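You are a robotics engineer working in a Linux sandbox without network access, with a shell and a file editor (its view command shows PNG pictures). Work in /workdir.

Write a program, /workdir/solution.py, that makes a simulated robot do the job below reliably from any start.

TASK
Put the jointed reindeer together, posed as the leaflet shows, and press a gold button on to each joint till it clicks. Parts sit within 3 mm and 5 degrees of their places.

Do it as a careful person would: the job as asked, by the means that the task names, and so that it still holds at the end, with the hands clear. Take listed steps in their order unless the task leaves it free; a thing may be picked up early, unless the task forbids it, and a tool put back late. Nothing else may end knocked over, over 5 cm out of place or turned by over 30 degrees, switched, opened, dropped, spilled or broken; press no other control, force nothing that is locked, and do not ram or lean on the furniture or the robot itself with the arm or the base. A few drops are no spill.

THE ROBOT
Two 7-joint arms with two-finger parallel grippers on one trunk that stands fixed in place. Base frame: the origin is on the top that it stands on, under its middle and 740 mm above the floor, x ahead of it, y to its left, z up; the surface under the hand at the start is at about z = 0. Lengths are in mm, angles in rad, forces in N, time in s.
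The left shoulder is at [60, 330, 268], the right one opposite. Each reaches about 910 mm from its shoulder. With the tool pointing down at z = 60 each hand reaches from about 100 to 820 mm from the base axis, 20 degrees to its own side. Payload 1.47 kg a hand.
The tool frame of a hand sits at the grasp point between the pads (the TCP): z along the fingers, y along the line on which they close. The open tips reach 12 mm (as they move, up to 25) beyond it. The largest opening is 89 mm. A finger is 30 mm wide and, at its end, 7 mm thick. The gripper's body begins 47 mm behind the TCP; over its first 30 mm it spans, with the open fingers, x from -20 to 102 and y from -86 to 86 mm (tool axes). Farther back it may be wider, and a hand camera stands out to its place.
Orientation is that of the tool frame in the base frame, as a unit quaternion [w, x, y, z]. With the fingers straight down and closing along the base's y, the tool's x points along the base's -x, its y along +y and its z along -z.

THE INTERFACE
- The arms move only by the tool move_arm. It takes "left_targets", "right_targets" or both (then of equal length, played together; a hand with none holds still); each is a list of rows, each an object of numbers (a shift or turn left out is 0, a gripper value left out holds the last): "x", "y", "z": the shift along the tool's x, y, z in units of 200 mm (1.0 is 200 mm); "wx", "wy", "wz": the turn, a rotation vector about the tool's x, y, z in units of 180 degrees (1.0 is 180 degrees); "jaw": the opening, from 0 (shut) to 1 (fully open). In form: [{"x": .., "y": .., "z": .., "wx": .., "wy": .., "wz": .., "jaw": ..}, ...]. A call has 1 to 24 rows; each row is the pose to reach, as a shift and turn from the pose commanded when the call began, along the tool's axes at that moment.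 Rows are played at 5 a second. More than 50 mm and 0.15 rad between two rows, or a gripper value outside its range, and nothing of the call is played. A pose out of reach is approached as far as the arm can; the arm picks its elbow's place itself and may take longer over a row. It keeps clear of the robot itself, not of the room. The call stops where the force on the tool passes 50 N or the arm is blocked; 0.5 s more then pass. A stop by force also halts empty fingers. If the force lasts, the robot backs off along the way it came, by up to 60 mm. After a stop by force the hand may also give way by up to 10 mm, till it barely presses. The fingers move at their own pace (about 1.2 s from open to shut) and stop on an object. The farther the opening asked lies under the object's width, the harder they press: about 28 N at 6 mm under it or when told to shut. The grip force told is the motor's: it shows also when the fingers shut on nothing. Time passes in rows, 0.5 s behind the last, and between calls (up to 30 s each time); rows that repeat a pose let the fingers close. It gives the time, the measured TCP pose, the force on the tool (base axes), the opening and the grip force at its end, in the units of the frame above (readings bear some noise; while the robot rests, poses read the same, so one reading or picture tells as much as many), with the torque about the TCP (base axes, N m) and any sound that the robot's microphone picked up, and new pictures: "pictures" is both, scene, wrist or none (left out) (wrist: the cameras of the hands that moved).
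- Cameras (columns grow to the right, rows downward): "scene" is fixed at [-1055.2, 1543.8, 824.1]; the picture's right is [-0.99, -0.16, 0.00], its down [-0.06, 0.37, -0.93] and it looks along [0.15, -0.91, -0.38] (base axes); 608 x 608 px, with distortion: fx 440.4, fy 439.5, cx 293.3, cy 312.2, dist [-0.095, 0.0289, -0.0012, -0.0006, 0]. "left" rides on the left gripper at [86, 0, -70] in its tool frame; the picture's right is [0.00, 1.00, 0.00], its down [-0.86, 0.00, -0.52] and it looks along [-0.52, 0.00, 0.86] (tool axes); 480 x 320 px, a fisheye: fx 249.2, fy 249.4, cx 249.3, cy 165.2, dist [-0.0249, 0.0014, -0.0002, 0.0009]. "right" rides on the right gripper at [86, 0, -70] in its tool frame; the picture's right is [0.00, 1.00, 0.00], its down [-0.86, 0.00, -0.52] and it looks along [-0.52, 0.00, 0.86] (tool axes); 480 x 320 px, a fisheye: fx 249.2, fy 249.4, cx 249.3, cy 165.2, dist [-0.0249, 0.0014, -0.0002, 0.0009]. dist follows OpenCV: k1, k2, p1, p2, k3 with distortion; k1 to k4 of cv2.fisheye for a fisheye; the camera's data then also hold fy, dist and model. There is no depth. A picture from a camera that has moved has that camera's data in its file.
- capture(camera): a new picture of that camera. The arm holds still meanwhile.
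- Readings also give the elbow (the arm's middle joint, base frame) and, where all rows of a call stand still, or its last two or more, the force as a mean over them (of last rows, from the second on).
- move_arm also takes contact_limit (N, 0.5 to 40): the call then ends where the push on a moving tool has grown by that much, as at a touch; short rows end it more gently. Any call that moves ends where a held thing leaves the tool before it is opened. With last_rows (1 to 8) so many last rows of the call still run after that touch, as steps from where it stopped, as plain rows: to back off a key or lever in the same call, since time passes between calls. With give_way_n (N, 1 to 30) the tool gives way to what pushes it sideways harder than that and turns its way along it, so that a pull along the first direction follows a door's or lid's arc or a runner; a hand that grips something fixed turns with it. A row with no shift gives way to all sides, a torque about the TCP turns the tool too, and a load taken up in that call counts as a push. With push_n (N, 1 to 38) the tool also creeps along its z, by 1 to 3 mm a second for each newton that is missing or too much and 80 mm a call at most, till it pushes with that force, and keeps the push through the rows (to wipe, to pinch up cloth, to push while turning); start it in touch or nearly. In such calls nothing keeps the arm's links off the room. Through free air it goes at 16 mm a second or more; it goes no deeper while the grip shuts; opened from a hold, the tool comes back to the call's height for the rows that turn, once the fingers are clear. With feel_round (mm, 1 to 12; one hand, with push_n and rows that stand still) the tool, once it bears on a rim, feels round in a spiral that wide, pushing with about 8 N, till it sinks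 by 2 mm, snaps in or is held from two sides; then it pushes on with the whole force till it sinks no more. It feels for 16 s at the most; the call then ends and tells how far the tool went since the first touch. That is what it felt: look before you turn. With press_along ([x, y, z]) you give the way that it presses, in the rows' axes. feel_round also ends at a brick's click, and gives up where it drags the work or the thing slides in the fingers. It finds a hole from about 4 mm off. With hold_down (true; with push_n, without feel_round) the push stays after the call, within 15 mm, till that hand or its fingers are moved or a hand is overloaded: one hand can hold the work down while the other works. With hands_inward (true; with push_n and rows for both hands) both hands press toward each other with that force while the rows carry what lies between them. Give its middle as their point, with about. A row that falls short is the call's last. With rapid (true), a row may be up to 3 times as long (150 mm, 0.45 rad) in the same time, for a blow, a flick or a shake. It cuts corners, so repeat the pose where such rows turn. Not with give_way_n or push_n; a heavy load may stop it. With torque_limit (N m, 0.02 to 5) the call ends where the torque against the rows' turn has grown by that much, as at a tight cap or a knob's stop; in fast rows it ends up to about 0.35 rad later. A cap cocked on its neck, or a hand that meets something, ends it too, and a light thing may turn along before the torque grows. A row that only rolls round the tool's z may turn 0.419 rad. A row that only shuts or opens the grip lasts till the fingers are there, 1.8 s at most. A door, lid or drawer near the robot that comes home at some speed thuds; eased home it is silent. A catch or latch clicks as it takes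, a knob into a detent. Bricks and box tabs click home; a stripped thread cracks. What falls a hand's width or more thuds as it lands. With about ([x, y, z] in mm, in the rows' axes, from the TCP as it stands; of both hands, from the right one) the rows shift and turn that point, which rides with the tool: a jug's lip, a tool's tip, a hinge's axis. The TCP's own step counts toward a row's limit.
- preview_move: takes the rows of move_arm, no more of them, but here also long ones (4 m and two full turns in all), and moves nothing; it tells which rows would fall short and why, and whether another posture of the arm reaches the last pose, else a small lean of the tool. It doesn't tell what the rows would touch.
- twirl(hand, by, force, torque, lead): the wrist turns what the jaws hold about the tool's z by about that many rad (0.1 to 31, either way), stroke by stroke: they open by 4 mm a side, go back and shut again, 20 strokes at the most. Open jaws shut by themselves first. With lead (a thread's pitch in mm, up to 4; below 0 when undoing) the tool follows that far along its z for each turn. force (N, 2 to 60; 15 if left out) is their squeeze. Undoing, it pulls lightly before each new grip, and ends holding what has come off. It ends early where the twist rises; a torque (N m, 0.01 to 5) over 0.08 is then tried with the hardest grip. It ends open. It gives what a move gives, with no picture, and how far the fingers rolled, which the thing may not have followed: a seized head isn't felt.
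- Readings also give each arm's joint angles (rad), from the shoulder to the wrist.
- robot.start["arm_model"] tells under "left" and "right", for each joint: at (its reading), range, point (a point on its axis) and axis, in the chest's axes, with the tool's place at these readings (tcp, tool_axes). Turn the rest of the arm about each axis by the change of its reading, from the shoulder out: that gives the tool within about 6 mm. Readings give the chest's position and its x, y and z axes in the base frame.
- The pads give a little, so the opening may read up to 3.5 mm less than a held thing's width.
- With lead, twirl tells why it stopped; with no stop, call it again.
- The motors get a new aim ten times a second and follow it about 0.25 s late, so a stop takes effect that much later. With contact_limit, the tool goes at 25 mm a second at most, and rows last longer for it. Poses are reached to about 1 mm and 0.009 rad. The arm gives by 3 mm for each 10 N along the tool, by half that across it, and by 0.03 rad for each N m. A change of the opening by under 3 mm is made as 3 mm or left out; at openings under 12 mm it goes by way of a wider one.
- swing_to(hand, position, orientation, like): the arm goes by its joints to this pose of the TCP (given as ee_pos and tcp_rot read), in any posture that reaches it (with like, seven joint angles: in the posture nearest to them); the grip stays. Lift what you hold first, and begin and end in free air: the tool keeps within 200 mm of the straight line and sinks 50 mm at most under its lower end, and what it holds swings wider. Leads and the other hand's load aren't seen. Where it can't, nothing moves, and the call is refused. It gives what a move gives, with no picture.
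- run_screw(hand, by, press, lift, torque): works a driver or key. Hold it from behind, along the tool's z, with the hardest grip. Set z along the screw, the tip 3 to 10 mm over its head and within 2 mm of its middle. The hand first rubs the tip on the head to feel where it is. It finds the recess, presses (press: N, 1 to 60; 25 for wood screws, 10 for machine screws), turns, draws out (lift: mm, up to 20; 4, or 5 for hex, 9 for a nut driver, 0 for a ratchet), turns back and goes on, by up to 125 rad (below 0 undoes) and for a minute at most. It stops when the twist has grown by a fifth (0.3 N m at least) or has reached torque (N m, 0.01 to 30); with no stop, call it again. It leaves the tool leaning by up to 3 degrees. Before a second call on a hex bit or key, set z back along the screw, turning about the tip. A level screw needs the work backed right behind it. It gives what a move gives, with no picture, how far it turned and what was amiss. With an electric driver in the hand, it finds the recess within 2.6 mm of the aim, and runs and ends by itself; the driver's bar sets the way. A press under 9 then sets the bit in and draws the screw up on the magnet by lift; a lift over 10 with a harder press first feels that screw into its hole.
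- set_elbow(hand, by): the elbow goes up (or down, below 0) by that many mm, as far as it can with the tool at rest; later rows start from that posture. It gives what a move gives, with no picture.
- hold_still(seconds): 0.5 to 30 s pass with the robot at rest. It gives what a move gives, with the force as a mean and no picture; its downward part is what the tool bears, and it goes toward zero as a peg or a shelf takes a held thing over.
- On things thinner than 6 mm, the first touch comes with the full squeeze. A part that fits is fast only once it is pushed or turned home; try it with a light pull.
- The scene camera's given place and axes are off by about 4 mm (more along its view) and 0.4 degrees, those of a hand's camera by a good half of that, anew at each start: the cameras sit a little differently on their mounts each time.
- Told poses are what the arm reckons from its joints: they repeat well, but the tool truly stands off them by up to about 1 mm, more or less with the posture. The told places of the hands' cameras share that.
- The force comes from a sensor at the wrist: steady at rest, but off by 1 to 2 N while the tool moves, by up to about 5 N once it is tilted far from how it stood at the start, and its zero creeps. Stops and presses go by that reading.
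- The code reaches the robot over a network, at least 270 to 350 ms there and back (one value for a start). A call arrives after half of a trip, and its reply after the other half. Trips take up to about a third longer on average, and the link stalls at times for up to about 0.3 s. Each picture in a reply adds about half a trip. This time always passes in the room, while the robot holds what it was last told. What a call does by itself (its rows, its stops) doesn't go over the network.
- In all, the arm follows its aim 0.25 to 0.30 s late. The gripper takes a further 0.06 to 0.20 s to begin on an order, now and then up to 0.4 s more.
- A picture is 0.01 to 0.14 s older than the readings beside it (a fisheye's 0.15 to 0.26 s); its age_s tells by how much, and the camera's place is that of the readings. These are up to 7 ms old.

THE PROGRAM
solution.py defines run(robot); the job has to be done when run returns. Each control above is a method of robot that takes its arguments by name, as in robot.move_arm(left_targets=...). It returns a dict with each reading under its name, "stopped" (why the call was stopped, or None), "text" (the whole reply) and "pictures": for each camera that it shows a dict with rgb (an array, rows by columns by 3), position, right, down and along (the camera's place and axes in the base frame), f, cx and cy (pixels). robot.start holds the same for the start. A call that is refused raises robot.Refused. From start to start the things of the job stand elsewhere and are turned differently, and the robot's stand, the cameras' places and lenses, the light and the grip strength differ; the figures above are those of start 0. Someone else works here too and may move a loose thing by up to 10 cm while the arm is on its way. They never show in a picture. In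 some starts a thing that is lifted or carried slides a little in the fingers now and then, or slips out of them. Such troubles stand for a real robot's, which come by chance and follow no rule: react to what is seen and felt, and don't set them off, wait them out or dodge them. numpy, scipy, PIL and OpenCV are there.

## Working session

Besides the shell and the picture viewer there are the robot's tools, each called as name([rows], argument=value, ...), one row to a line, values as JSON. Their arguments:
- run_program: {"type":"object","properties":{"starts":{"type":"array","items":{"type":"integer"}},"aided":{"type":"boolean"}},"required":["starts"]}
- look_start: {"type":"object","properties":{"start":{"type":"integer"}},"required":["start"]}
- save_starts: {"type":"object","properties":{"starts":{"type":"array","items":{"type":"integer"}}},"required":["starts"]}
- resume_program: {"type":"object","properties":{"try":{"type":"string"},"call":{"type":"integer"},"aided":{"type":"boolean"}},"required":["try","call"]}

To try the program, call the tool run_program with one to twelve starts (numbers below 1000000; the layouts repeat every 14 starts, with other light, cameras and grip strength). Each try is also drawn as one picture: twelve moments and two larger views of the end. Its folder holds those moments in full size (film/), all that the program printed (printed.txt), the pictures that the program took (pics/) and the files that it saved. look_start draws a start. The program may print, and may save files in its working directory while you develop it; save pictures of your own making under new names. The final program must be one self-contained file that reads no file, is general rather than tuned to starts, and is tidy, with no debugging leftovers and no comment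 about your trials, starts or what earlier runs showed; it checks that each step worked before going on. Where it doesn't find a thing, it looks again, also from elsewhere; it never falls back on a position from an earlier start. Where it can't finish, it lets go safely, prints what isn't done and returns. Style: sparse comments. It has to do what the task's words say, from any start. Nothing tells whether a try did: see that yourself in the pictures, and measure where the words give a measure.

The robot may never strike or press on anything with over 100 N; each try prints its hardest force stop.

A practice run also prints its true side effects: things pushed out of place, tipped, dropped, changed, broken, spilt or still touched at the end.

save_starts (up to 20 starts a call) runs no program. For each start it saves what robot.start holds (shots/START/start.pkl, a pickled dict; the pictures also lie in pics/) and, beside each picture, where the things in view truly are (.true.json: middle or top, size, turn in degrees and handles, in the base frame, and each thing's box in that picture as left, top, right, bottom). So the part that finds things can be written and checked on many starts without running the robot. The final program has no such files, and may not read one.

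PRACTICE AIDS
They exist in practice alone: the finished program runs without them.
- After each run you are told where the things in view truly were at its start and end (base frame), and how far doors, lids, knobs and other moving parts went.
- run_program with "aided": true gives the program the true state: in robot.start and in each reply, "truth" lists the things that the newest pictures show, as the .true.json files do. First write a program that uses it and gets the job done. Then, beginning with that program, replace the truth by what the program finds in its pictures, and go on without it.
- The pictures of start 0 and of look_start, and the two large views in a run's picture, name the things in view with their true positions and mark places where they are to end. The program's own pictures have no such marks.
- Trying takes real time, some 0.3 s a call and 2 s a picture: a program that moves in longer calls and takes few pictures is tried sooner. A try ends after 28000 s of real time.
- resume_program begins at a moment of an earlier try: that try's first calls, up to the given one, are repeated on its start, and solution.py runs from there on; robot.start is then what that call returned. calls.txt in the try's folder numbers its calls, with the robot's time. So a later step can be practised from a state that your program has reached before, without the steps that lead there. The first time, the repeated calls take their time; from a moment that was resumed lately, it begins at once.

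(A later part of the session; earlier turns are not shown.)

```bash
cd /workdir/dev; wc -l kin.py shapes.py vis.py arm.py job.py dbg0.py; cat job.py
```

```text
  336 kin.py
   48 shapes.py
  341 vis.py
  176 arm.py
  512 job.py
   33 dbg0.py
 1446 total
from arm import *
import collections
import functools
import itertools


def seat(joint):
    _, x, y, angle = JOINTS[joint]
    return flat(x, y, THICK, np.radians(angle))


def grip(model, heading, lean=0., bite=0., end=None):
    """The tool's pose in a thing's frame. A leaning tool holds it near the pads' low corner."""
    x, y, along, width = end or GRIPS[model.name]
    R = pointing(np.radians(along) + heading, lean)
    if not lean:
        return frame((x, y, tip_reach(width) - model.height + (2.5 if model.name == 'button' else 0.6)), R)
    level = R[:, 0] * [1, 1, 0] / np.cos(lean)
    corner = np.array([x, y, 0.8 - model.height]) - np.sign(lean) * level * bite
    return frame(corner - R @ [-15 * np.sign(lean), 0, tip_reach(width)], R)


def fingertips(tool, width, opening):
    return carry(tool, [(x, s * y, tip_reach(width)) for x in (-15, -7, 0, 7, 15) for s in (-1, 1)
                        for y in np.linspace(width / 2 + 3, opening / 2 + 7, 4)])


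class Job:
    def __init__(self, robot):
        self.arms = left, right = [Arm(robot, side) for side in SIDES]
        left.other, right.other = right, left
        self.models = {model.name: model for model in [*map(Plate, DRAWINGS), Button()]}
        self.leads = {name: [] for name in self.models}
        self.trunk, self.limbs = self.models['body'], [carry(seat(k), self.models[joint[0]].area) for k, joint in enumerate(JOINTS)]
        self.figure = np.vstack([self.trunk.area] + self.limbs)
        self.table = self.body = None
        self.fitted, self.buttoned, self.tried, self.failures = set(), set(), [], collections.Counter()
        self.rng = np.random.default_rng(0)

    # Looking

    def survey(self):
        """Parks both arms high, and finds the mat and first leads to the things."""
        def lookout(arm, y, heading):
            side = np.sign(arm.chain.shoulder[1])
            arm.enter(arm.plans([(8 * abs(off), [frame((295, side * y, 320), pointing(side * heading + off, 0.15))])
                                 for off in (0, -0.4, 0.4, -0.9, 0.9)], OPEN), OPEN)
            return arm.look()

        for arm in self.arms:
            arm.move(raised(arm.aim, max(310 - arm.aim[2, 3], 0)))
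        views = [lookout(arm, 320, -0.6) for arm in self.arms]
        for arm in self.arms:
            arm.home, arm.parked = arm.q, True
        for y, heading in ((90, 0.5), (300, -1.5), (150, -0.8)):
            views += [lookout(arm, y, heading) for arm in self.arms]
            found = [f for view in views for f in detect(self.models['body'], view, (-100, -900), (500, 900), 3)]
            score, self.body = max(found, key=lambda f: f[0], default=(0, None))
            if score > 0.6:
                break
        else:
            raise Trouble('the body is nowhere to be seen')
        self.table = Table(views, self.body, np.array([arm.chain.shoulder[:2] for arm in self.arms] + [(0, 0)]))
        for arm in self.arms:
            arm.room, arm.floor = self.table.room, TRAVEL_FLOOR
        for name, model in self.models.items():
            for _, pose in sorted((f for view in views for f in self.loose(model, view, 0.5)), key=lambda f: f[0]):
                self.lead(name, carry(pose, model.middle))
            LOG('## leads', name, [p[:2].round() for p in self.leads[name][::-1]])

    def lead(self, name, place):
        self.leads[name] = [other for other in self.leads[name] if norm(other[:2] - place[:2]) > 20] + [place]

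    def choose(self, options, *widths):
        """The arm and the opening that are best for any of their options, with the plans."""
        best, chosen = np.inf, None
        for width, arm in itertools.product(widths, sorted(self.arms, key=lambda arm: arm.parked)):
            change = 2. * (arm.parked and not arm.other.parked) + 12 * (width != widths[0])
            plans = arm.plans(options(arm, width), width, limit=best - change)
            if plans and plans[0][0] + change < best:
                best, chosen = plans[0][0] + change, (arm, plans, width)
        if not chosen:
            raise Trouble('out of reach')
        return chosen

    def outlooks(self, place, distance, leans=(0.3, 0.55, 0.05, -0.15), sight=GAZE):
        """Options from which a hand camera has a free view of the place."""
        columns = np.vstack([balls_of(MAST_SHAPE)] + [arm.chain.foot for arm in self.arms])
        options = []
        for heading, lean, shift in itertools.product(HEADINGS, leans, (0, 70)):
            R = pointing(heading, lean)
            eye = place + self.table.outward(place) * shift - R @ sight * distance
            if gaps(np.linspace(place, eye, 12)[1:], np.zeros(11), columns[:, :3], columns[:, 3]).min() > 15:
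                options.append((5 * abs(leans[0] - lean) + shift / 18 + self.rng.random(), [frame(eye - R @ LENS, R)]))
        return options

    def look_at(self, place, distance=200.):
        options = self.outlooks(np.r_[place[:2], 8.], distance)
        arm, *way = self.choose(lambda arm, _: [(cost + 6 * (not arm.calibrated), poses) for cost, poses in options], 70.)
        arm.enter(*way)
        view = arm.look()
        self.table.note(view)
        return view

    def loose(self, model, view, least):
        """(score, pose) of the things of a kind in a picture that are not part of the figure."""
        taken = [carry(self.body @ seat(k), model.middle) for k in (self.buttoned if model.name == 'button' else self.fitted)]
        out = []
        for score, pose in detect(model, view, self.table.low - 40, self.table.high + 40, 14 if model.name == 'button' else 8):
            place = carry(pose, model.middle)
            if model.name == 'button':
                score -= 0.15 * (norm(view.tints(place + 19 * circle(16))[0]) > 0.3).mean()
            if score > least and all(norm(place[:2] - other[:2]) > 12 for other in taken):
                out.append((score, pose))
            LOG('   seen', model.name, round(score, 2), PR(pose))
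        return sorted(out, key=lambda f: -f[0])

    def find(self, name):
        """A loose thing's pose, and the close picture that shows it. Where the leads give out, the whole mat is searched."""
        model, leads = self.models[name], self.leads
        spots = lattice(self.table.low + 50, self.table.high, 0., 152.).reshape(-1, 3)
        spots = sorted(spots, key=lambda spot: -norm(spot - (leads[name] or [self.body[:3, 3]])[-1]))
        for _ in range(40):
            if not leads[name] and not spots:
                break
            place = (leads[name] or spots).pop()
            try:
                view = self.look_at(place, 280. if name == 'body' else 190.)
            except Trouble:
                continue
            for score, pose in self.loose(model, view, 0.55):
                middle = carry(pose, model.middle)
                if norm(middle[:2] - place[:2]) < 40:
                    leads[name] = [other for other in leads[name] if norm(other[:2] - middle[:2]) > 20]
                    LOG('## found', name, round(score, 2), PR(pose))
                    return pose, view
                self.lead(name, middle)
        raise Trouble('no loose %s is to be seen' % name)

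    def track_body(self, view):
        pose, share = relocate(self.models['body'], view, self.body)
        LOG('## body', PR(pose), round(share, 2))
        if share < 0.5:
            raise Trouble('the body is not where it was')
        self.body = pose

    def track_held(self, arm, view):
        """Measures how the thing sits in the fingers, and hides it in the picture."""
        model, guess = arm.thing, view.tool @ arm.held
        if model.name == 'button':
            pose, share = relocate(model, view, guess, (2, 2, 0.01, 1e-4, 1e-4, 1e-4))
        else:
            pose, share = relocate(model, view, guess)
            pose, share, _ = locate(model, [view], pose, *((HELD, (3, 2)) if share > 0.85 else (FREE, (10, 8, 6, 4, 3, 2))))
        LOG('## held', PR(inv(guess) @ pose), round(share, 2))
        if share < 0.4 or (model.name == 'button' and norm((pose - guess)[:3, 3]) > 1.7):
            raise Trouble('the %s has slid in the fingers' % model.name)
        arm.held = inv(view.tool) @ pose
        view.hide(carry(pose, np.vstack([model.points, model.points - UP * (model.height + 1)])))

    def measure(self, joint, view):
        """By how much a part is turned from its pose in the leaflet; None unless it sits on its peg."""
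        home = self.body @ seat(joint)
        model = self.models[JOINTS[joint][0]].less(np.zeros((1, 3)))
        sag = (0.6 if joint in self.buttoned else 1.2) / norm(model.middle)
        droop = nudge([0, 0, 0, *np.cross(UP, model.middle) * sag / norm(model.middle)])
        best = (0.55, None)
        for angle in (0, 0.12, -0.12, 0.25, -0.25, 0.4, -0.4):
            pose, share, _ = locate(model, [view], home @ flat(0, 0, 0, angle) @ droop, (0.5, 0.5, 0.2, sag, sag, 0.1), (10, 7, 5, 3, 2))
            off = inv(home) @ pose
            if share > best[0] and norm(off[:3, 3]) < 2:
                best = share, yaw_of(off)
            LOG('## measure', joint, PR(off), round(share, 2))
            if best[0] > 0.75:
                break
        return best[1]

    def calibrate(self, arm):
        """Finds how the camera sits on its mount, from pictures of the body taken from several sides."""
        model, views = self.models['body'], []
        options = self.outlooks(self.body[:3, 3], 150., (0.,), SIGHT)
        for _ in range(3):
            spread = [(cost + sum(14 * max(poses[0][:3, 0] @ v.tool[:3, 0] + 0.4, 0) ** 2 for v in views), poses) for cost, poses in options]
            arm.enter(arm.plans(spread, 70.), 70.)
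            views.append(arm.look())
        sights = [(v, model, lambda x, v=v: inv(v.pose @ nudge(x[:6])) @ self.body @ nudge(x[6:])) for v in views]
        x, share, _ = adjust(sights, (1.5, 1.5, 1.5, 0.005, 0.005, 0.005, 3, 3, 0.01, 1e-3, 1e-3, 0.05), (16, 12, 9, 6, 4, 2.5, 2))
        LOG('## cal', arm.side, x[:3], x[3:6] * 1000, share, [round(yaw_of(v.tool), 1) for v in views])
        if share < 0.9 - 0.04 * len(self.fitted) or norm(x[:3]) > 7:
            raise Trouble('the pictures of the body do not agree')
        arm.fix, arm.calibrated, self.body = arm.fix @ nudge(x[:6]), True, self.body @ flat(*x[6:8], 0, x[11])

    # Handling

    def grips(self, model, pose, opening):
        """(penalty, tool's pose in the thing's frame, whether it is upright) of the ways to take a thing."""
        width = GRIPS[model.name][3]
        if model.name == 'button':
            styles = [(0, 0., 0), (20, -0.25, 8), (20, 0.3, 8), (22, -0.42, 8), (27, -0.6, 5), (24, 0.6, 5),
                      (26, 0.85, 3), (28, 1.05, 2)]
            headings = (np.arange(40) + self.rng.random()) * np.pi / 20
            found = [(cost, grip(model, heading, lean, bite), not lean) for cost, lean, bite in styles for heading in headings]
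        else:
            found = [(0, grip(model, heading), True) for heading in (0, np.pi)]
            found += [(cost + 3 * k, grip(model, heading, lean * np.cos(heading), bite, end), False)
                      for cost, lean, bite in ((8, 0.01, 7), (20, -0.3, 2), (26, -0.6, 1))
                      for k, end in enumerate(ENDS[model.name]) for heading in (0, np.pi)]
            found = [way for way in found if not model.covers(fingertips(way[1], width + 3, opening)).any()]
        tips = np.array([fingertips(pose @ hold, width, opening) for _, hold, _ in found])
        crowd = np.maximum(5 - self.table.leeway(tips, carry(pose, model.area)), 0) * (pose[2, 3] < model.height + 8)
        on_foot = ((self.table.off_columns(tips).min(-1) < 66) & (tips[..., 2] < 11)).any(1)
        extra = 4 * crowd.max(1) + 4 * crowd.mean(1) + sum(14 * (norm(tips - tried).max(1) < 6) for tried in self.tried)
        return [(cost + more + self.rng.random(), hold, upright)
                for (cost, hold, upright), more, barred in zip(found, extra, on_foot) if not barred]

    def placings(self, model, joint, held):
        """Options that bring a thing, held as given, on to its joint."""
        home = self.body @ seat(joint)
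        places = [flat(*home[:3, 3] + UP * model.height, heading) for heading in HEADINGS] if model.name == 'button' else [home]
        inward = self.body[:3, 3] - home[:3, 3]
        goals = [place @ inv(held) for place in places]
        return [(6 * max(0.6 - goal[:3, 0] @ inward / norm(inward), 0), [raised(goal, 14), goal]) for goal in goals]

    def fetch(self, name, joint):
        """Takes up a thing for a joint. One that can only be taken awkwardly is first set down in the open."""
        model, width = self.models[name], GRIPS[name][3]

        @functools.cache
        def later(arm, heading):
            plans = arm.plans(self.placings(model, joint, inv(grip(model, heading))), width + 8, False) if arm.calibrated else []
            return min(plans[0][0], DETOUR) if plans else DETOUR

        def onward(arm, hold, upright):
            turned = name != 'button' and hold[:3, 0] @ grip(model, 0)[:3, 0] < 0
            return later(arm, np.pi * turned) if upright else DETOUR

        for _ in range(3):
            pose, view = self.find(name)
            self.leads[name].insert(0, carry(pose, model.middle))
            grips = {opening: self.grips(model, pose, opening) for opening in (width + SPARE, OPEN)}
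            arm, plans, opening = self.choose(lambda arm, opening: [
                (cost + onward(arm, hold, upright), [backed(pose @ hold, 22), pose @ hold])
                for cost, hold, upright in grips[opening]], *grips)
            self.tried.append(fingertips(plans[0][2][-1], width, opening))
            _, hold, upright = grips[opening][arm.enter(plans, opening)]
            self.pick(arm, model, pose, view, hold)
            self.tried.pop()
            if onward(arm, hold, upright) < DETOUR:
                self.track_held(arm, arm.look())
                return arm
            self.set_down(arm)
        raise Trouble('the %s cannot be brought to its place' % name)

    def pick(self, arm, model, pose, earlier, hold):
        view = arm.look()
        now, share = relocate(model, view, pose)
        LOG('## pick', model.name, PR(inv(pose) @ now), round(share, 2), PR(hold))
        if view.calibrated and earlier.calibrated and (share < 0.7 or norm(carry(now - pose, model.middle)) > 2.5):
            now, share, _ = locate(model, [earlier, view], pose, FREE, (14, 10, 8, 5, 3, 2))
            LOG('## pick free', PR(now), round(share, 2))
        if share < 0.65 or likeness(model, view, now) < 0.35 or carry(now, model.middle)[2] < model.height - 1.5:
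            raise Trouble('the %s is not where it was' % model.name)
        self.clasp(arm, self.within_reach(arm, now @ hold), GRIPS[model.name][3])
        arm.thing, arm.held = model, inv(arm.pose) @ now
        arm.held[1, 3] = inv(hold)[1, 3]
        self.leads[model.name].pop(0)
        self.table.taken &= (self.table.distances(carry(now, model.area)) > 8) | (now[2, 3] > model.height + 2)
        arm.move(backed(arm.aim, 22), step=10)
        arm.trail.pop()
        arm.retreat()

    def within_reach(self, arm, goal):
        """Next to a column the robot holds its hand off; a slightly shallower grip may still do."""
        if self.table.off_columns(goal[:3, 3]).min() > 140:
            return goal
        for less in (0, 1.2, 2.4):
            shy = frame(self.table.outward(goal[:3, 3]) * less) @ goal
            if arm.reaches(backed(shy, 12), shy):
                return shy
        raise Trouble('the hand cannot get there this way')

    def clasp(self, arm, goal, width):
        arm.move(backed(goal, 12))
        if arm.lower(goal, 3.) > 2:
            raise Trouble('the fingers met something')
        arm.move(raised(arm.aim, goal[2, 3] - arm.pose[2, 3]))
        arm.move(width=0., hold=1)
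        if abs(arm.width / width - 1) > 0.32:
            arm.move(width=max(arm.width, width) + 8)
            raise Trouble('the fingers missed')

    def set_down(self, arm):
        """Lays what the arm holds on a free spot from which it is easy to take."""
        model, table = arm.thing, self.table
        size = max(norm(model.points - model.middle).max(), 24.)
        spots = table.grid[::8, ::8].reshape(-1, 3)
        figure = carry(self.body, self.figure)
        free = np.min([table.leeway(spots, figure), table.distances(figure)[table.cells(spots)], table.inset(spots) - 15], 0) - size
        reach = table.off_columns(spots)
        worker = reach[:, [other.calibrated for other in self.arms] + [False]].min(1)
        cost = (norm(spots - arm.pose[:3, 3]) / 60 + np.maximum(15 - free, 0) + np.maximum(worker - 420, 0) / 10
                + np.maximum([200, 200, 170] - reach, 0).sum(1) / 10)
        below = np.r_[model.middle[:2], -model.height]
        options = []
        for _ in range(3):
            spot = spots[cost.argmin()]
            goals = [flat(*spot[:2], 0.3, heading) @ frame(-below) @ inv(arm.held) for heading in HEADINGS]
            options += [(cost.min(), [raised(goal, 22), goal]) for goal in goals]
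            cost[norm(spots - spot) < 60] = np.inf
        goal = options[arm.enter(arm.plans(options, arm.width + 8))][1][1]
        arm.lower(goal, 3.)
        self.release(arm)

    def release(self, arm):
        self.lead(arm.thing.name, carry(arm.pose @ arm.held, arm.thing.middle))
        arm.thing = None
        arm.move(width=arm.width + 7)
        arm.move(raised(arm.aim, 22), step=8, hold=1)
        arm.trail = arm.trail[:1]

    # The steps

    def make_room(self):
        """Slides the body, by one of its pegs, to where its limbs and the hands have room."""
        table, model = self.table, self.models['body']
        holds = [seat(k) @ grip(self.models[joint[0]], 0) for k, joint in enumerate(JOINTS)]
        outline = np.vstack([self.figure[::17]] + [fingertips(hold, 22, 30) for hold in holds])
        work = np.array([T[:3, 3] for T in holds + [seat(k) for k in range(6)]])
        moves = np.mgrid[-160:161:8, -120:121:8, -4:5].reshape(3, -1).T * [1, 1, 0.12]

        def moved(points, share=1.):
            turned = points @ back(turn(2, moves[:, 2] * share) @ self.body[:3, :3])
            return turned + (self.body[:3, 3] + moves * [share, share, 0])[:, None]

        own, shape, reach = carry(self.body, model.area), moved(outline), table.off_columns(moved(work)).min(1)
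        free = np.min([table.leeway(shape, own), table.inset(shape) + 10, table.off_columns(shape).min(-1) - 63], (0, 2))
        swept = np.hstack([moved(model.points[model.rim][::9], share) for share in (0.25, 0.5, 0.75)])
        cramp = np.maximum(14 - free, 0) ** 2 / 8 + (np.maximum([165, 165, 152] - reach, 0) ** 2).sum(1) / 90
        cost = (cramp + np.maximum(5 - table.leeway(swept, own).min(1), 0) * 4 + norm(moves[:, :2]) / 30
                + 4 * np.abs(moves[:, 2]) + 2.5 * moves.any(1))
        dx, dy, angle = moves[cost.argmin()]
        LOG('## room', dx, dy, angle, cost.min(), free[cost.argmin()], reach[cost.argmin()], 'stay', cost[~moves.any(1)])
        if not (dx or dy or angle):
            return False
        target = flat(dx, dy, 0) @ self.body @ flat(0, 0, 0, angle)
        holds = [frame((x, y, tip_reach(PEG) + 2), pointing(heading)) for _, x, y, _ in JOINTS for heading in HEADINGS]
        options = [(norm(hold[:2, 3]) / 20, [raised(self.body @ hold, 22), self.body @ hold, target @ hold]) for hold in holds]
        arm, *way = self.choose(lambda arm, _: options * arm.calibrated, PEG + SPARE)
        hold = holds[arm.enter(*way)]
        self.track_body(arm.look())
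        self.clasp(arm, self.body @ hold, PEG)
        arm.trail = []
        arm.move(raised(target @ hold, 0.5), step=6)
        self.body, table.taken = target, table.taken & (table.distances(own) > 8)
        arm.move(width=PEG + 10)
        arm.move(raised(arm.aim, 22), step=10)
        arm.trail = [arm.entry(arm.aim, arm.width)]
        return True

    def fit(self, joint):
        """Sets a part on its peg."""
        name = JOINTS[joint][0]
        arm = self.fetch(name, joint)
        arm.enter(arm.plans(self.placings(arm.thing, joint, arm.held), arm.width + 8))
        self.thread(arm, lambda: self.body @ seat(joint), 9.)
        self.release(arm)
        view = arm.look()
        self.track_body(view)
        if self.measure(joint, view) is None:
            raise Trouble('the %s is not on its peg' % name)
        self.leads[name].pop()
        self.note_fitted(self.fitted | {joint})

    def note_fitted(self, joints):
        self.fitted = joints
        self.models['body'] = self.trunk.less(np.vstack([self.limbs[k] for k in joints])) if joints else self.trunk

    def thread(self, arm, home, depth):
        """Lowers the held thing's hole over a peg that stands out by depth, feeling for it if need be."""
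        for dx, dy in PROBES:
            view = arm.look()
            self.track_held(arm, view)
            self.track_body(view)
            goal = home() @ inv(arm.held) @ flat(dx, dy, 0)
            above = raised(goal, depth + 2.5)
            arm.move(above, hold=1)
            miss = flat(*(above - arm.pose)[:2, 3] * 0.7, 0)
            arm.move(miss @ raised(above, -1.5))
            if arm.move(miss @ raised(goal, depth * 0.6), step=0.22, orbit=0.8, contact_limit=4.):
                arm.lower(miss @ raised(goal, 0.3), 1.5)
            left = (arm.pose - goal)[2, 3]
            LOG('## thread', dx, dy, round(left, 1), (arm.pose - goal)[:2, 3])
            if left < depth * 0.64:
                return goal
            arm.move(raised(arm.aim, 4), hold=1)
        raise Trouble('the %s does not go on to its peg' % arm.thing.name)

    def button(self, joint):
        """Presses a button on to a joint till it clicks."""
        arm = self.fetch('button', joint)
        options = self.placings(arm.thing, joint, arm.held)
        goal = options[arm.enter(arm.plans(options, arm.width + 8))][1][1]
        place = inv(self.body) @ goal @ arm.held
        arm.clicked = False
        self.thread(arm, lambda: self.body @ place, 5.)
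        for push in (3.5, 1.5, 1.5, 1.5):
            arm.move(raised(arm.aim, -push), step=1.2)
            LOG('## push', (arm.pose - goal)[:3, 3], arm.force, arm.clicked)
            if arm.clicked or arm.force[2] > 9.5 + 2 * self.failures[len(self.undone())]:
                break
        arm.move(raised(arm.aim, (arm.pose - arm.aim)[2, 3] + 0.5))
        if not arm.clicked:
            raise Trouble('the button did not click')
        self.buttoned.add(joint)
        self.release(arm)
        self.leads['button'].pop()

    def straighten(self, joint, angle):
        """Turns a part about its peg."""
        model = self.models[JOINTS[joint][0]]
        width = GRIPS[model.name][3]
        holds = [raised(grip(model, heading), -1. if 'leg' in model.name else 0.) for heading in (0, np.pi)]

        def poses(hold):
            home = self.body @ seat(joint)
            return [raised(home @ flat(0, 0, 0, angle) @ hold, 22), home @ flat(0, 0, 0, angle) @ hold, home @ hold]

        arm, *way = self.choose(lambda arm, _: [(0, poses(hold)) for hold in holds] * arm.calibrated, width + 9)
        hold = holds[arm.enter(*way)]
        self.track_body(arm.look())
        _, start, end = poses(hold)
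        self.clasp(arm, start, width)
        arm.move(end, step=2)
        arm.move(width=width + 7)
        arm.move(raised(arm.aim, 22), step=8)

    def review(self):
        """Looks at the figure, and puts right whatever has shifted."""
        for _ in range(10):
            self.lead('body', self.body[:3, 3])
            self.body, view = self.find('body')
            self.track_body(view)
            angles = {joint: self.measure(joint, view) for joint in self.fitted}
            self.note_fitted({joint for joint, angle in angles.items() if angle is not None} | self.buttoned)
            crooked = [(joint, angle) for joint, angle in angles.items()
                       if angle and abs(angle) > np.radians(3.8 if joint in self.buttoned else 2.2)]
            reach = self.table.off_columns(self.body[:3, 3])[:2]
            for arm, distance in zip(self.arms, reach):
                if not arm.calibrated and distance <= max(reach.min(), 520):
                    self.calibrate(arm)
            if crooked:
                self.straighten(*crooked[0])
            elif self.fitted or not self.make_room():
                return
        raise Trouble('the figure does not stay as it is posed')

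    def recover(self):
        """Empties the hands and takes them back into free air."""
        for arm in self.arms:
            if arm.parked:
                continue
            if arm.thing:
                arm.move(hold=2, contact_limit=20.)
                if arm.width < 6:
                    self.lead(arm.thing.name, arm.pose[:3, 3])
                    arm.thing = None
            if arm.pose[2, 3] < 55:
                arm.move(raised(arm.aim, 20), step=8)
            arm.trail = [arm.entry(arm.aim, arm.width)]
            if arm.thing:
                self.set_down(arm)

    def work(self):
        if self.table is None:
            self.survey()
        self.review()
        for joint in range(6):
            if joint not in self.fitted:
                self.fit(joint)
        for joint in BUTTON_ORDER:
            if joint not in self.buttoned:
                self.review()
                if len(self.fitted) < 6:
                    raise Trouble('a part has come off')
                self.button(joint)
        self.review()

    def undone(self):
        return ([JOINTS[k][0] for k in range(6) if k not in self.fitted]
                + ['button on the ' + JOINTS[k][0] for k in range(6) if k not in self.buttoned])


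def run(robot):
    LOG(WATCH(robot))
    job, done = Job(robot), False
    LOG(RESUME(job))
    while not done and job.failures[len(job.undone())] < 8:
        try:
            if job.failures:
                job.recover()
            job.work()
            done = True
        except (Trouble, robot.Refused) as trouble:
            print('Trying again:', trouble)
            LOG('## TROUBLE', trouble)
            job.failures[len(job.undone())] += 1
    for step in [job.recover] * (not done) + [arm.park for arm in job.arms]:
        try:
            step()
        except (Trouble, robot.Refused) as trouble:
            print('While clearing the hands:', trouble)
    print('The reindeer is finished.' if done else 'Not done: ' + ', '.join(job.undone() or ['the pose']))
```

```bash
cd /workdir/dev; cat kin.py shapes.py | cut -c1-220
```

```text
import numpy as np
from numpy.linalg import inv
from scipy.spatial.transform import Rotation

SIDES = ('left', 'right')
UP = np.array([0., 0., 1.])
OPEN = 88.9
HEADINGS = np.linspace(0, 2 * np.pi, 12, endpoint=False)
LENS = np.array([86., 0., -70.])
SIGHT = np.array([-0.517, 0., 0.856])
GAZE = np.array([-0.296, 0., 0.955])
MOUNT = Rotation.from_matrix(np.c_[[0, 1, 0], np.cross(SIGHT, [0, 1, 0]), SIGHT]).as_matrix()
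EFFORT = np.array([0.8, 0.8, 0.7, 0.7, 0.7, 0.5, 0.25])
LEAST_GAP, TRAVEL_GAP, TRAVEL_FLOOR, SWIVEL = 5., 22., 26., 0.9

# Capsules (link, end, end, radius) of the right arm stretched upward, from its shoulder.
ARM_SHAPE = [(1, (0, -15, 0), (0, -15, 0), 52), (2, (0, 65, 0), (0, 65, 0), 50), (2, (0, 70, 40), (0, 60, 110), 45),
             (2, (0, 20, 130), (0, 0, 165), 50), (3, (0, 0, 190), (52, 10, 293), 50),
             (4, (52, -60, 293), (-20, -55, 375), 45), (4, (-25, -30, 400), (-25, 0, 420), 48),
             (5, (-25, 0, 460), (-25, 0, 510), 42), (5, (-25, -45, 540), (-25, -62, 635), 34),
             (6, (-25, 0, 635), (-101, 0, 640), 42), (6, (-101, 0, 670), (-101, 0, 720), 40)]
HAND_SHAPE = [((0, 0, -140), (-6, 0, -85), 40), ((0, -22, -85), (0, 22, -85), 34), ((50, 0, -112), (80, 0, -85), 13),
              ((87, 0, -76), (87, 0, -76), 17)]
WRIST = (0, 0, -260, 20)
FOOT_SHAPE = [((0, 0, -260), (0, 0, -35), 50), ((-60, 0, -235), (-78, 0, -235), 24)]
MAST_SHAPE = [((0, 0, 0), (0, 0, 46), 50), ((-95, 0, 92), (43, 0, 92), 34), ((0, 0, 110), (-100, 0, 485), 27),
              ((-110, 0, 520), (-155, 0, 690), 42), ((-120, -30, 790), (-120, 30, 790), 95)]


def turn(axis, angle):
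    angle = np.asarray(angle, float)
    i, j = (axis + 1) % 3, (axis + 2) % 3
    R = np.zeros(angle.shape + (3, 3))
    R[..., axis, axis] = 1
    R[..., i, i] = R[..., j, j] = np.cos(angle)
    R[..., j, i] = np.sin(angle)
    R[..., i, j] = -np.sin(angle)
    return R


def wrap(angle):
    return (angle + np.pi) % (2 * np.pi) - np.pi


def apply(R, v):
    return (R @ np.asarray(v, float)[..., None])[..., 0]


def back(R):
    return np.swapaxes(R, -1, -2)


def norm(v):
    return np.linalg.norm(v, axis=-1)


def frame(p=(0, 0, 0), R=np.eye(3)):
    T = np.eye(4)
    T[:3, :3], T[:3, 3] = R, p
    return T


def flat(x, y, z, yaw=0.):
    return frame((x, y, z), turn(2, yaw))


def nudge(v):
    return frame(v[:3], Rotation.from_rotvec(v[3:]).as_matrix())


def raised(T, by):
    return frame(UP * by) @ T


def backed(T, by):
    return T @ frame(-UP * by)


def carry(T, points):
    return np.asarray(points, float) @ T[:3, :3].T + T[:3, 3]


def yaw_of(T):
    return np.arctan2(T[1, 0], T[0, 0])


def spin_of(T):
    return Rotation.from_matrix(T[:3, :3]).as_rotvec()


def pointing(heading, lean=0.):
    """Fingers down, the camera's side toward the heading; a lean raises the camera."""
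    return turn(2, heading) @ turn(1, -lean) @ np.diag([1., -1., -1.])


def tip_reach(width):
    """The fingers swing on links, so their tips come forward as they shut."""
    return np.sqrt(55. ** 2 - (width / 2 - 9.) ** 2) - 30.


def balls_of(capsules):
    out = []
    for a, b, r in capsules:
        a, b = np.array(a, float), np.array(b, float)
        out += [[*p, r] for p in np.linspace(a, b, int(np.ceil(norm(b - a) / r / 0.9)) + 1)]
    return np.array(out)


def hand_balls(width):
    y, z = width / 2, tip_reach(width)
    fingers = [c for s in (-1, 1) for c in (
        ((-6, s * (y + 2), z - 7), (6, s * (y + 2), z - 7), 8), ((0, s * (y + 2), z - 22), (0, s * (y + 4), z - 34), 15),
        ((0, s * (y + 18), z - 52), (0, s * (0.7 * y + 40), -58), 17))]
    return balls_of(HAND_SHAPE + fingers)


def gaps(a, ra, b, rb):
    d2 = (a * a).sum(-1)[..., :, None] + (b * b).sum(-1)[..., None, :] - 2 * a @ back(b)
    return np.sqrt(np.maximum(d2, 0)) - ra[:, None] - rb


class Chain:
    """One arm's kinematics, from the model that the robot tells."""

    def __init__(self, start, side):
        model = start['arm_model'][side]
        chest, origin = np.array(start['chest axes']).T, np.array(start['chest position'])
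        axes, points = np.array(model['axis']) @ chest.T, np.array(model['point']) @ chest.T + origin
        tcp, tool = chest @ model['tcp'] + origin, chest @ np.array(model['tool_axes']).T
        for k, angle in enumerate(model['at']):
            R, p = Rotation.from_rotvec(-angle * axes[k] / norm(axes[k])).as_matrix(), points[k].copy()
            axes[k:], points[k:] = axes[k:] @ R.T, (points[k:] - p) @ R.T + p
            tcp, tool = R @ (tcp - p) + p, R @ tool
        self.points, self.tcp, self.tool = points, tcp, Rotation.from_matrix(tool).as_matrix()
        self.shoulder = points[0]
        self.about = np.abs(axes).argmax(1)
        self.sign = np.sign(axes[range(7), self.about])
        self.low, self.high = np.array(model['range']).T
        parts = [(link, balls_of([shape])) for link, *shape in ARM_SHAPE]
        self.link = np.concatenate([[link] * len(b) for link, b in parts])
        self.shape = np.vstack([b for _, b in parts]) * [1, self.sign[0], 1, 1] + [*self.shoulder, 0]
        self.foot = balls_of(FOOT_SHAPE) + [*self.shoulder, 0]

    def frames(self, q):
        q = np.asarray(q, float)
        R, t = [np.broadcast_to(np.eye(3), q.shape[:-1] + (3, 3))], [np.zeros(q.shape[:-1] + (3,))]
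        for k, p in enumerate(self.points):
            step = turn(self.about[k], self.sign[k] * q[..., k])
            t.append(t[-1] + apply(R[-1], p - step @ p))
            R.append(R[-1] @ step)
        return np.stack(R, -3), np.stack(t, -2)

    def pose(self, q):
        R, t = self.frames(q)
        return R[..., 7, :, :] @ self.tcp + t[..., 7, :], R[..., 7, :, :] @ self.tool

    def balls(self, q, hand):
        R, t = self.frames(q)
        link = np.r_[self.link, [7] * len(hand)]
        rest = np.vstack([self.shape[:, :3], hand[:, :3] @ self.tool.T + self.tcp])
        return apply(R[..., link, :, :], rest) + t[..., link, :], np.r_[self.shape[:, 3], hand[:, 3]], link

    def slack(self, q):
        return np.minimum(q - self.low, self.high - q).min(-1)

    def elbow(self, q):
        """The elbow's height, and how far it is swivelled from the top about the line from shoulder to wrist."""
        R, t = self.frames(q)
        elbow, wrist = (R[..., k, :, :] @ self.points[k] + t[..., k, :] - self.shoulder for k in (3, 4))
        a, b = np.cross(wrist, elbow), np.cross(wrist, UP)
        return elbow[..., 2] + self.shoulder[2], np.arctan2(norm(np.cross(a, b)), (a * b).sum(-1))

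    def postures(self, T, step=0.04):
        """All postures for a pose, swept over the last joint."""
        p, R = T[:3, 3], T[:3, :3]
        S, E, W, F = self.points[[0, 3, 4, 6]]
        u, v, G = E - S, W - E, R @ self.tool.T
        q7 = np.tile(np.arange(self.low[6], self.high[6], step), 2)
        branch = np.repeat([1, -1], len(q7) // 2)
        G6 = G @ turn(2, -q7)
        reach = S - p - G @ (F - self.tcp) - G6 @ (W - F)
        with np.errstate(invalid='ignore'):
            bend = np.arccos(((reach ** 2).sum(1) - u @ u - v @ v) / (2 * norm(u) * norm(v)))
            q4 = np.arctan2(u[0], u[2]) - np.arctan2(v[0], v[2]) + bend
            s4, s6 = -turn(1, -q4) @ u - v, apply(back(G6), reach)
            q6 = wrap(branch * np.arccos(s4[:, 2] / np.hypot(s6[:, 0], s6[:, 2])) - np.arctan2(s6[:, 0], s6[:, 2]))
        s5 = apply(turn(1, q6), s6)
        q5 = wrap(np.arctan2(s4[:, 1], s4[:, 0]) - np.arctan2(s5[:, 1], s5[:, 0]))
        G3 = G6 @ back(turn(1, q4) @ turn(2, q5) @ turn(1, q6))
        q1, q3 = np.arctan2(G3[:, 1, 2], G3[:, 0, 2]), np.arctan2(G3[:, 2, 1], -G3[:, 2, 0])
        q2 = np.arccos(np.clip(G3[:, 2, 2], -1, 1))
        q = np.vstack([np.c_[q1, q2, q3, q4, q5, q6, q7],
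                       np.c_[wrap(q1 + np.pi), -q2, wrap(q3 + np.pi), q4, q5, q6, q7]])
        q = q[np.isfinite(q).all(1) & (np.abs(q[:, 0] + q[:, 2]) < 3.4)] * self.sign
        return q[self.slack(q) > 0.03]

    def follow(self, q, T):
        """The postures passed when the tool goes straight to a pose with the least joint motion."""
        q, p, R = np.array(q, float, ndmin=2), T[:3, 3], T[:3, :3]
        p0, R0 = self.pose(q)
        spin = Rotation.from_matrix(R @ back(R0)).as_rotvec()
        count = int(max(norm(p - p0).max() / 15, norm(spin).max() / 0.08)) + 1
        path = []
        for share in np.r_[np.arange(1, count + 1) / count, 1]:
            F, t = self.frames(q)
            at, tool = F[:, 7] @ self.tcp + t[:, 7], F[:, 7] @ self.tool
            axes = np.stack([F[:, k, :, self.about[k]] * self.sign[k] for k in range(7)], 1)
            arms = at[:, None] - apply(F[:, :7], self.points) - t[:, :7]
            J = back(np.concatenate([np.cross(axes, arms) / 300, axes], 2))
            aim = Rotation.from_rotvec(spin * share).as_matrix() @ R0
            miss = np.c_[(p0 + (p - p0) * share - at) / 300, Rotation.from_matrix(aim @ back(tool)).as_rotvec()]
            q = q + (back(J) @ np.linalg.solve(J @ back(J) + 1e-4 * np.eye(6), miss[..., None]))[..., 0]
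            path.append(q)
        return np.stack(path, 1)


class Room:
    """The space that the arms may use: a box, less the stands behind the mat's closed sides."""

    def __init__(self, low, high, edges=()):
        self.low, self.high, self.edges = np.array(low, float), np.array(high, float), edges

    def gap(self, c, r):
        free = np.minimum(c[..., :2] - self.low, self.high - c[..., :2]).min(-1)
        for way, edge in self.edges:
            front = (way * (edge - c[..., 0]) + 0.36 * c[..., 2]) * 0.94
            free = np.minimum(free, np.maximum(front, c[..., 2] - 270))
        return free - r


class Space:
    """Clearance and paths for one arm while the other stands still."""

    def __init__(self, chain, hand, fixed, room):
        self.chain, self.hand, self.fixed, self.room = chain, hand, fixed, room
        self.guards = np.array([chain.shoulder[:2] * (1, side) + (x, 0) for side in (-1, 1) for x in (-25, 15)])

    def guard_gap(self, c, r):
        """The robot keeps its hands out of a zone round each arm's foot, which begins a little over the table."""
        section = r ** 2 - np.maximum(np.abs(c[..., 2] - 95) - 67, 0) ** 2
        gap = norm(c[..., None, :2] - self.guards).min(-1) - 67.5 - np.sqrt(np.abs(section))
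        return np.where(section > 0, gap, np.inf).min(-1)

    def clearance(self, q):
        c, r, link = self.chain.balls(q, self.hand)
        padded = r + np.minimum(0.4 * r, 13)
        out = [self.room.gap(c, r).min(-1), (c[..., link < 7, 2] - r[link < 7]).min(-1) - 40,
               self.guard_gap(c[..., link == 7, :], r[link == 7]) + LEAST_GAP]
        for a, balls in ((link > 1, self.fixed), (link > 2, self.chain.foot)):
            out.append(gaps(c[..., a, :], padded[a], balls[:, :3], balls[:, 3]).min((-1, -2)))
        for a, b in ((link > 4, link < 3), (link == 7, (link == 3) | (link == 4))):
            out.append(gaps(c[..., a, :], padded[a], c[..., b, :], r[b]).min((-1, -2)))
        return np.min(out, 0)

    def lowest(self, q):
        c, r, link = self.chain.balls(q, self.hand)
        return (c[..., 2] - r)[..., link > 2].min(-1)

    def strain(self, path):
        """How tight and how awkward runs of postures are; infinite where they can't be played."""
        clear, slack, q = self.clearance(path).min(1), self.chain.slack(path).min(1), path[:, 0]
        elbow, swivel = self.chain.elbow(q)
        total = (np.maximum(35 - clear, 0) ** 2 / 80 + np.maximum(0.3 - slack, 0) * 15 + np.maximum(480 - elbow, 0) / 60
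                 + 0.7 * np.abs(q[:, 4]) + 2 * np.maximum(np.abs(q[:, 2]) - 1.2, 0) + 5 * np.maximum(1.5 - q[:, 3], 0)
                 + 2 * np.abs(np.diff(path, axis=1)).sum(1)[:, :6].max(1))
        return np.where((clear > LEAST_GAP) & (slack > 0.06) & (swivel < SWIVEL), total, np.inf)

    def choices(self, poses, now=None, keep=10):
        """(cost, posture at the first pose) of the ways to run through the poses in straight lines."""
        def cost(path):
            return self.strain(path) + (0 if now is None else np.abs(path[:, 0] - now) @ EFFORT)

        q = self.chain.postures(poses[-1])
        first = cost(q[:, None])
        picked = []
        while len(picked) < keep and np.isfinite(first).any():
            picked.append(q[first.argmin()])
            first[np.abs(q - picked[-1]).max(1) < 0.2] = np.inf
        if not picked:
            return []
        path = np.array(picked)[:, None]
        for pose in poses[-2::-1]:
            path = np.concatenate([self.chain.follow(path[:, 0], pose)[:, ::-1], path], 1)
        q = path[:, 0]
        total = cost(path) + np.maximum(TRAVEL_GAP - self.clearance(q), 0)
        good = np.isfinite(total) & (norm(self.chain.pose(q)[0] - poses[0][:3, 3]) < 2)
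        return list(zip(total[good], q[good]))

    def route(self, start, goal, rng, gap, floor, known=()):
        """Postures that lead from start to goal along free straight lines in joint space, or None.

        Ways that keep the hand low and pointing down are tried first, postures known from earlier ways last."""
        ends = np.array([start, goal])
        have, height = self.clearance(ends), self.lowest(ends)

        def free(a, b):
            q = np.linspace(a, b, int(np.abs(b - a) @ EFFORT / 0.035) + 2)
            away = np.maximum(np.abs(q[:, None] - ends)[..., :6].max(-1) - 0.1, 0)
            bad = np.flatnonzero((self.clearance(q) < np.minimum((have + 25 * away).min(1), gap) - 2)
                                 | (self.lowest(q) < np.minimum((height + 25 * away).min(1), floor) - 2))
            return (q[-1], True) if not len(bad) else (q[max(bad[0] - 2, 0)], False)

        if free(start, goal)[1]:
            return [start, goal]
        aims = start + (goal - start) * rng.random((30000, 1)) + rng.uniform(0.15, 0.9, (30000, 1)) * rng.normal(size=(30000, 7))
        (p, R), (elbow, swivel) = self.chain.pose(aims), self.chain.elbow(aims)
        stray = np.abs(p[:, 2] - 100) / 100 + 3 * R[:, 2, 2] + (np.abs(aims[:, None] - ends) @ EFFORT).sum(1) / 3
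        order = np.argsort(stray)
        order = order[((self.chain.slack(aims) > 0.1) & (elbow > 445) & (swivel < SWIVEL) & (p[:, 2] > floor + 20))[order]]
        aims = aims[order[np.geomspace(600, len(order) + 599, 1500).astype(int) - 600]]
        trees = [[(start, None)], [(goal, None)]]
        for n, aim in enumerate([*aims[self.clearance(aims) > gap], *np.repeat(known, 2, 0)]):
            for tree in trees[::1 if n % 2 else -1]:
                near = tree[int((np.abs(np.array([node[0] for node in tree]) - aim) @ EFFORT).argmin())]
                aim, met = free(near[0], aim)
                tree.append((aim, near))
            if met:
                break
        else:
            return None
        path = []
        for tree in trees:
            node, path = tree[-1], path[::-1]
            while node:
                path.append(node[0])
                node = node[1]
        for _ in range(40):
            i, j = sorted(rng.choice(len(path) - 1, 2))
            a, b = (path[k] + (path[k + 1] - path[k]) * rng.random() for k in (i, j))
            if j > i and free(a, b)[1]:
                path[i + 1:j + 1] = [a, b]
        out = [0]
        while out[-1] < len(path) - 1:
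            last = out[-1]
            out.append(next(j for j in range(len(path) - 1, last, -1) if j == last + 1 or free(path[last], path[j])[1]))
        return [path[i] for i in out]
import numpy as np
DRAWINGS = {'body': ([('brown',
            [(-64.76, 17.6, 16.16), (-49.02, 1.67, 33.76), (-49.11, 19.83, 15.91), (2.44, -0.13, 34.12), (29.98, 19.96, 16.45), (60.92, 17.56, 17.78),
             (46.74, 1.61, 34.86), (-59.87, 2.48, 23.01), (57.68, 3.97, 23.79), (-25.09, -0.06, 33.07), (25.0, -0.01, 33.02)])],
          [('white', [(-28.47, 10.2, 12.13), (16.6, 9.96, 11.81), (16.53, 40.0, 12.03), (-28.44, 40.0, 11.94)]),
           ('red', [(-28.77, 9.98, 8.12), (16.42, 10.05, 8.41), (16.49, 40.0, 8.39), (-28.51, 40.0, 8.42)]),
           ('gold', [(-6.11, 29.58, 0.0), (-12.5, 9.97, 0.0), (-1.47, 17.13, 0.0)]), ('gold', [(-16.18, 22.05, 0.0), (4.34, 22.13, 0.0), (-6.06, 13.65, 0.0)]),
           ('gold', [(-5.72, 29.16, 0.0), (0.47, 9.81, 0.0), (-11.06, 17.54, 0.0)])]),
 'head': ([('cream', [(18.47, 59.98, 3.1), (12.65, 74.89, 3.11)]), ('cream', [(12.37, 74.53, 3.57), (16.27, 91.6, 3.07)]),
           ('cream', [(13.18, 73.87, 3.15), (0.33, 81.86, 3.02)]), ('cream', [(30.95, 60.02, 3.12), (35.77, 74.46, 3.09)]),
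           ('cream', [(36.29, 74.57, 3.23), (33.31, 91.44, 3.12)]), ('cream', [(35.19, 72.75, 3.13), (47.18, 81.74, 3.0)]),
           ('brown', [(-0.03, 0.04, 14.05), (20.91, 43.32, 14.0)]), ('brown', [(24.14, 43.79, 17.95), (51.92, 36.73, 10.08)]),
           ('brown', [(13.19, 52.54, 5.02), (0.34, 57.67, 5.52), (-6.86, 58.89, 2.02)]), ('black', [(59.18, 40.68, 4.93)])],
          [('cream', [(51.01, 34.69, 10.94)]), ('black', [(59.18, 40.68, 4.93)]), ('white', [(30.17, 48.77, 4.19)]), ('black', [(31.44, 48.8, 2.0)]),
           ('green', [(-8.07, 26.02, 3.97), (25.08, 10.17, 4.05)]), ('gold', [(14.98, 14.79, 3.53)]), ('hole', [(-0.06, -0.03, 2.76)])]),
 'tail': ([('cream', [(0.03, 0.15, 11.1), (-1.97, 26.14, 10.72), (4.36, 43.3, 3.43)])], [('white', [(3.92, 44.29, 13.5)]), ('hole', [(-0.01, -0.05, 2.73)])]),
 'hind leg': ([('green', [(-0.12, 0.06, 12.99), (2.7, -21.82, 11.18)]), ('green', [(2.85, -21.79, 11.05), (-7.29, -51.78, 8.13)]),
               ('green', [(-7.42, -51.03, 8.09), (-3.86, -80.03, 7.66)]),
               ('dark', [(-11.52, -81.21, 0.0), (5.3, -81.42, 0.0), (8.84, -92.29, 0.0), (-11.71, -92.25, 0.0)])],
              [('white', [(-20.0, -20.5, 2.72), (20.0, -20.67, 2.62)]), ('white', [(-20.0, -33.49, 2.7), (20.0, -33.7, 2.54)]),
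               ('white', [(-20.0, -46.58, 2.6), (20.0, -46.7, 2.56)]), ('white', [(-20.0, -59.62, 2.63), (20.0, -59.61, 2.61)]),
               ('white', [(-20.0, -72.55, 2.54), (20.0, -72.77, 2.68)]), ('hole', [(-0.14, -0.05, 2.66)])]),
 'foreleg': ([('red', [(-0.02, 0.18, 11.94), (1.37, -47.73, 8.49)]), ('red', [(1.89, -46.77, 8.71), (-0.44, -80.86, 7.76)]),
              ('dark', [(-8.65, -81.27, 0.0), (7.99, -81.51, 0.0), (11.76, -92.43, 0.0), (-8.71, -92.26, 0.0)])],
             [('white', [(-20.0, -20.28, 2.66), (20.0, -20.77, 2.67)]), ('white', [(-20.0, -33.46, 2.72), (20.0, -33.74, 2.65)]),
              ('white', [(-20.0, -46.67, 2.68), (20.0, -46.68, 2.61)]), ('white', [(-20.0, -59.58, 2.63), (20.0, -59.81, 2.62)]),
              ('white', [(-20.0, -72.63, 2.64), (20.0, -72.75, 2.61)]), ('hole', [(-0.02, -0.02, 2.66)])])}
COLOURS = dict(brown=(184, 118, 66), red=(190, 62, 55), green=(82, 130, 78), white=(230, 218, 205), gold=(205, 155, 60),
               cream=(240, 210, 168), dark=(80, 58, 48), black=(55, 52, 52), hole=(50, 35, 25), brass=(170, 125, 65), mat=(108, 113, 119))
THICK, REST, CELL = 4., 12., 2.
LEVEL = (3, 3, 0.01, 1e-4, 1e-4, 0.06)
HELD = (3, 3, 0.5, 0.02, 0.02, 0.05)
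FREE = (3, 3, 3, 0.08, 0.08, 0.08)
MAT_SIZE = np.array([420., 860.])
NEAR = np.array([250., 480.])

# Part, and its peg and angle in the body's frame, in the leaflet's order.
JOINTS = [('hind leg', -57.0, -15.1, -22.4), ('hind leg', -22.1, -18.3, -0.4), ('foreleg', 23.75, -18.45, 0.),
          ('foreleg', 58.65, -16.35, 23.7), ('tail', -64.9, 19.75, 49.3), ('head', 60.8, 19.25, -9.9)]
# Where each thing is held: x, y, the pads' direction and the width between them.
GRIPS = {'hind leg': (-2.3, -37., 77.3, 21.5), 'foreleg': (1., -40., 91.5, 20.3), 'tail': (-1.3, 19., 94.4, 21.5),
         'head': (8., 16.6, 64.2, 28.), 'button': (0., 0., 0., 14.)}
# The same for the ends of the parts, with the direction pointing outward.
ENDS = {'hind leg': [(0., 0., 97., 26.), (-1.4, -90.5, -90., 20.5)], 'foreleg': [(0., 0., 91.5, 24.), (1.5, -90.5, -90., 20.5)],
        'tail': [(0., 0., -85.6, 22.2), (-2., 25., 94.4, 21.4)], 'head': [(0., 0., -115.8, 28.), (12., 24.8, 64.2, 28.)]}
BUTTON_ORDER = (4, 5, 0, 1, 2, 3)
PEG, SPARE, DETOUR = 5., 13., 25.
PROBES = [(0, 0)] * 3 + [(r * x, r * y) for r in (0.8, 1.6) for x, y in ((1, 0), (-1, 0), (0, 1), (0, -1))]
```

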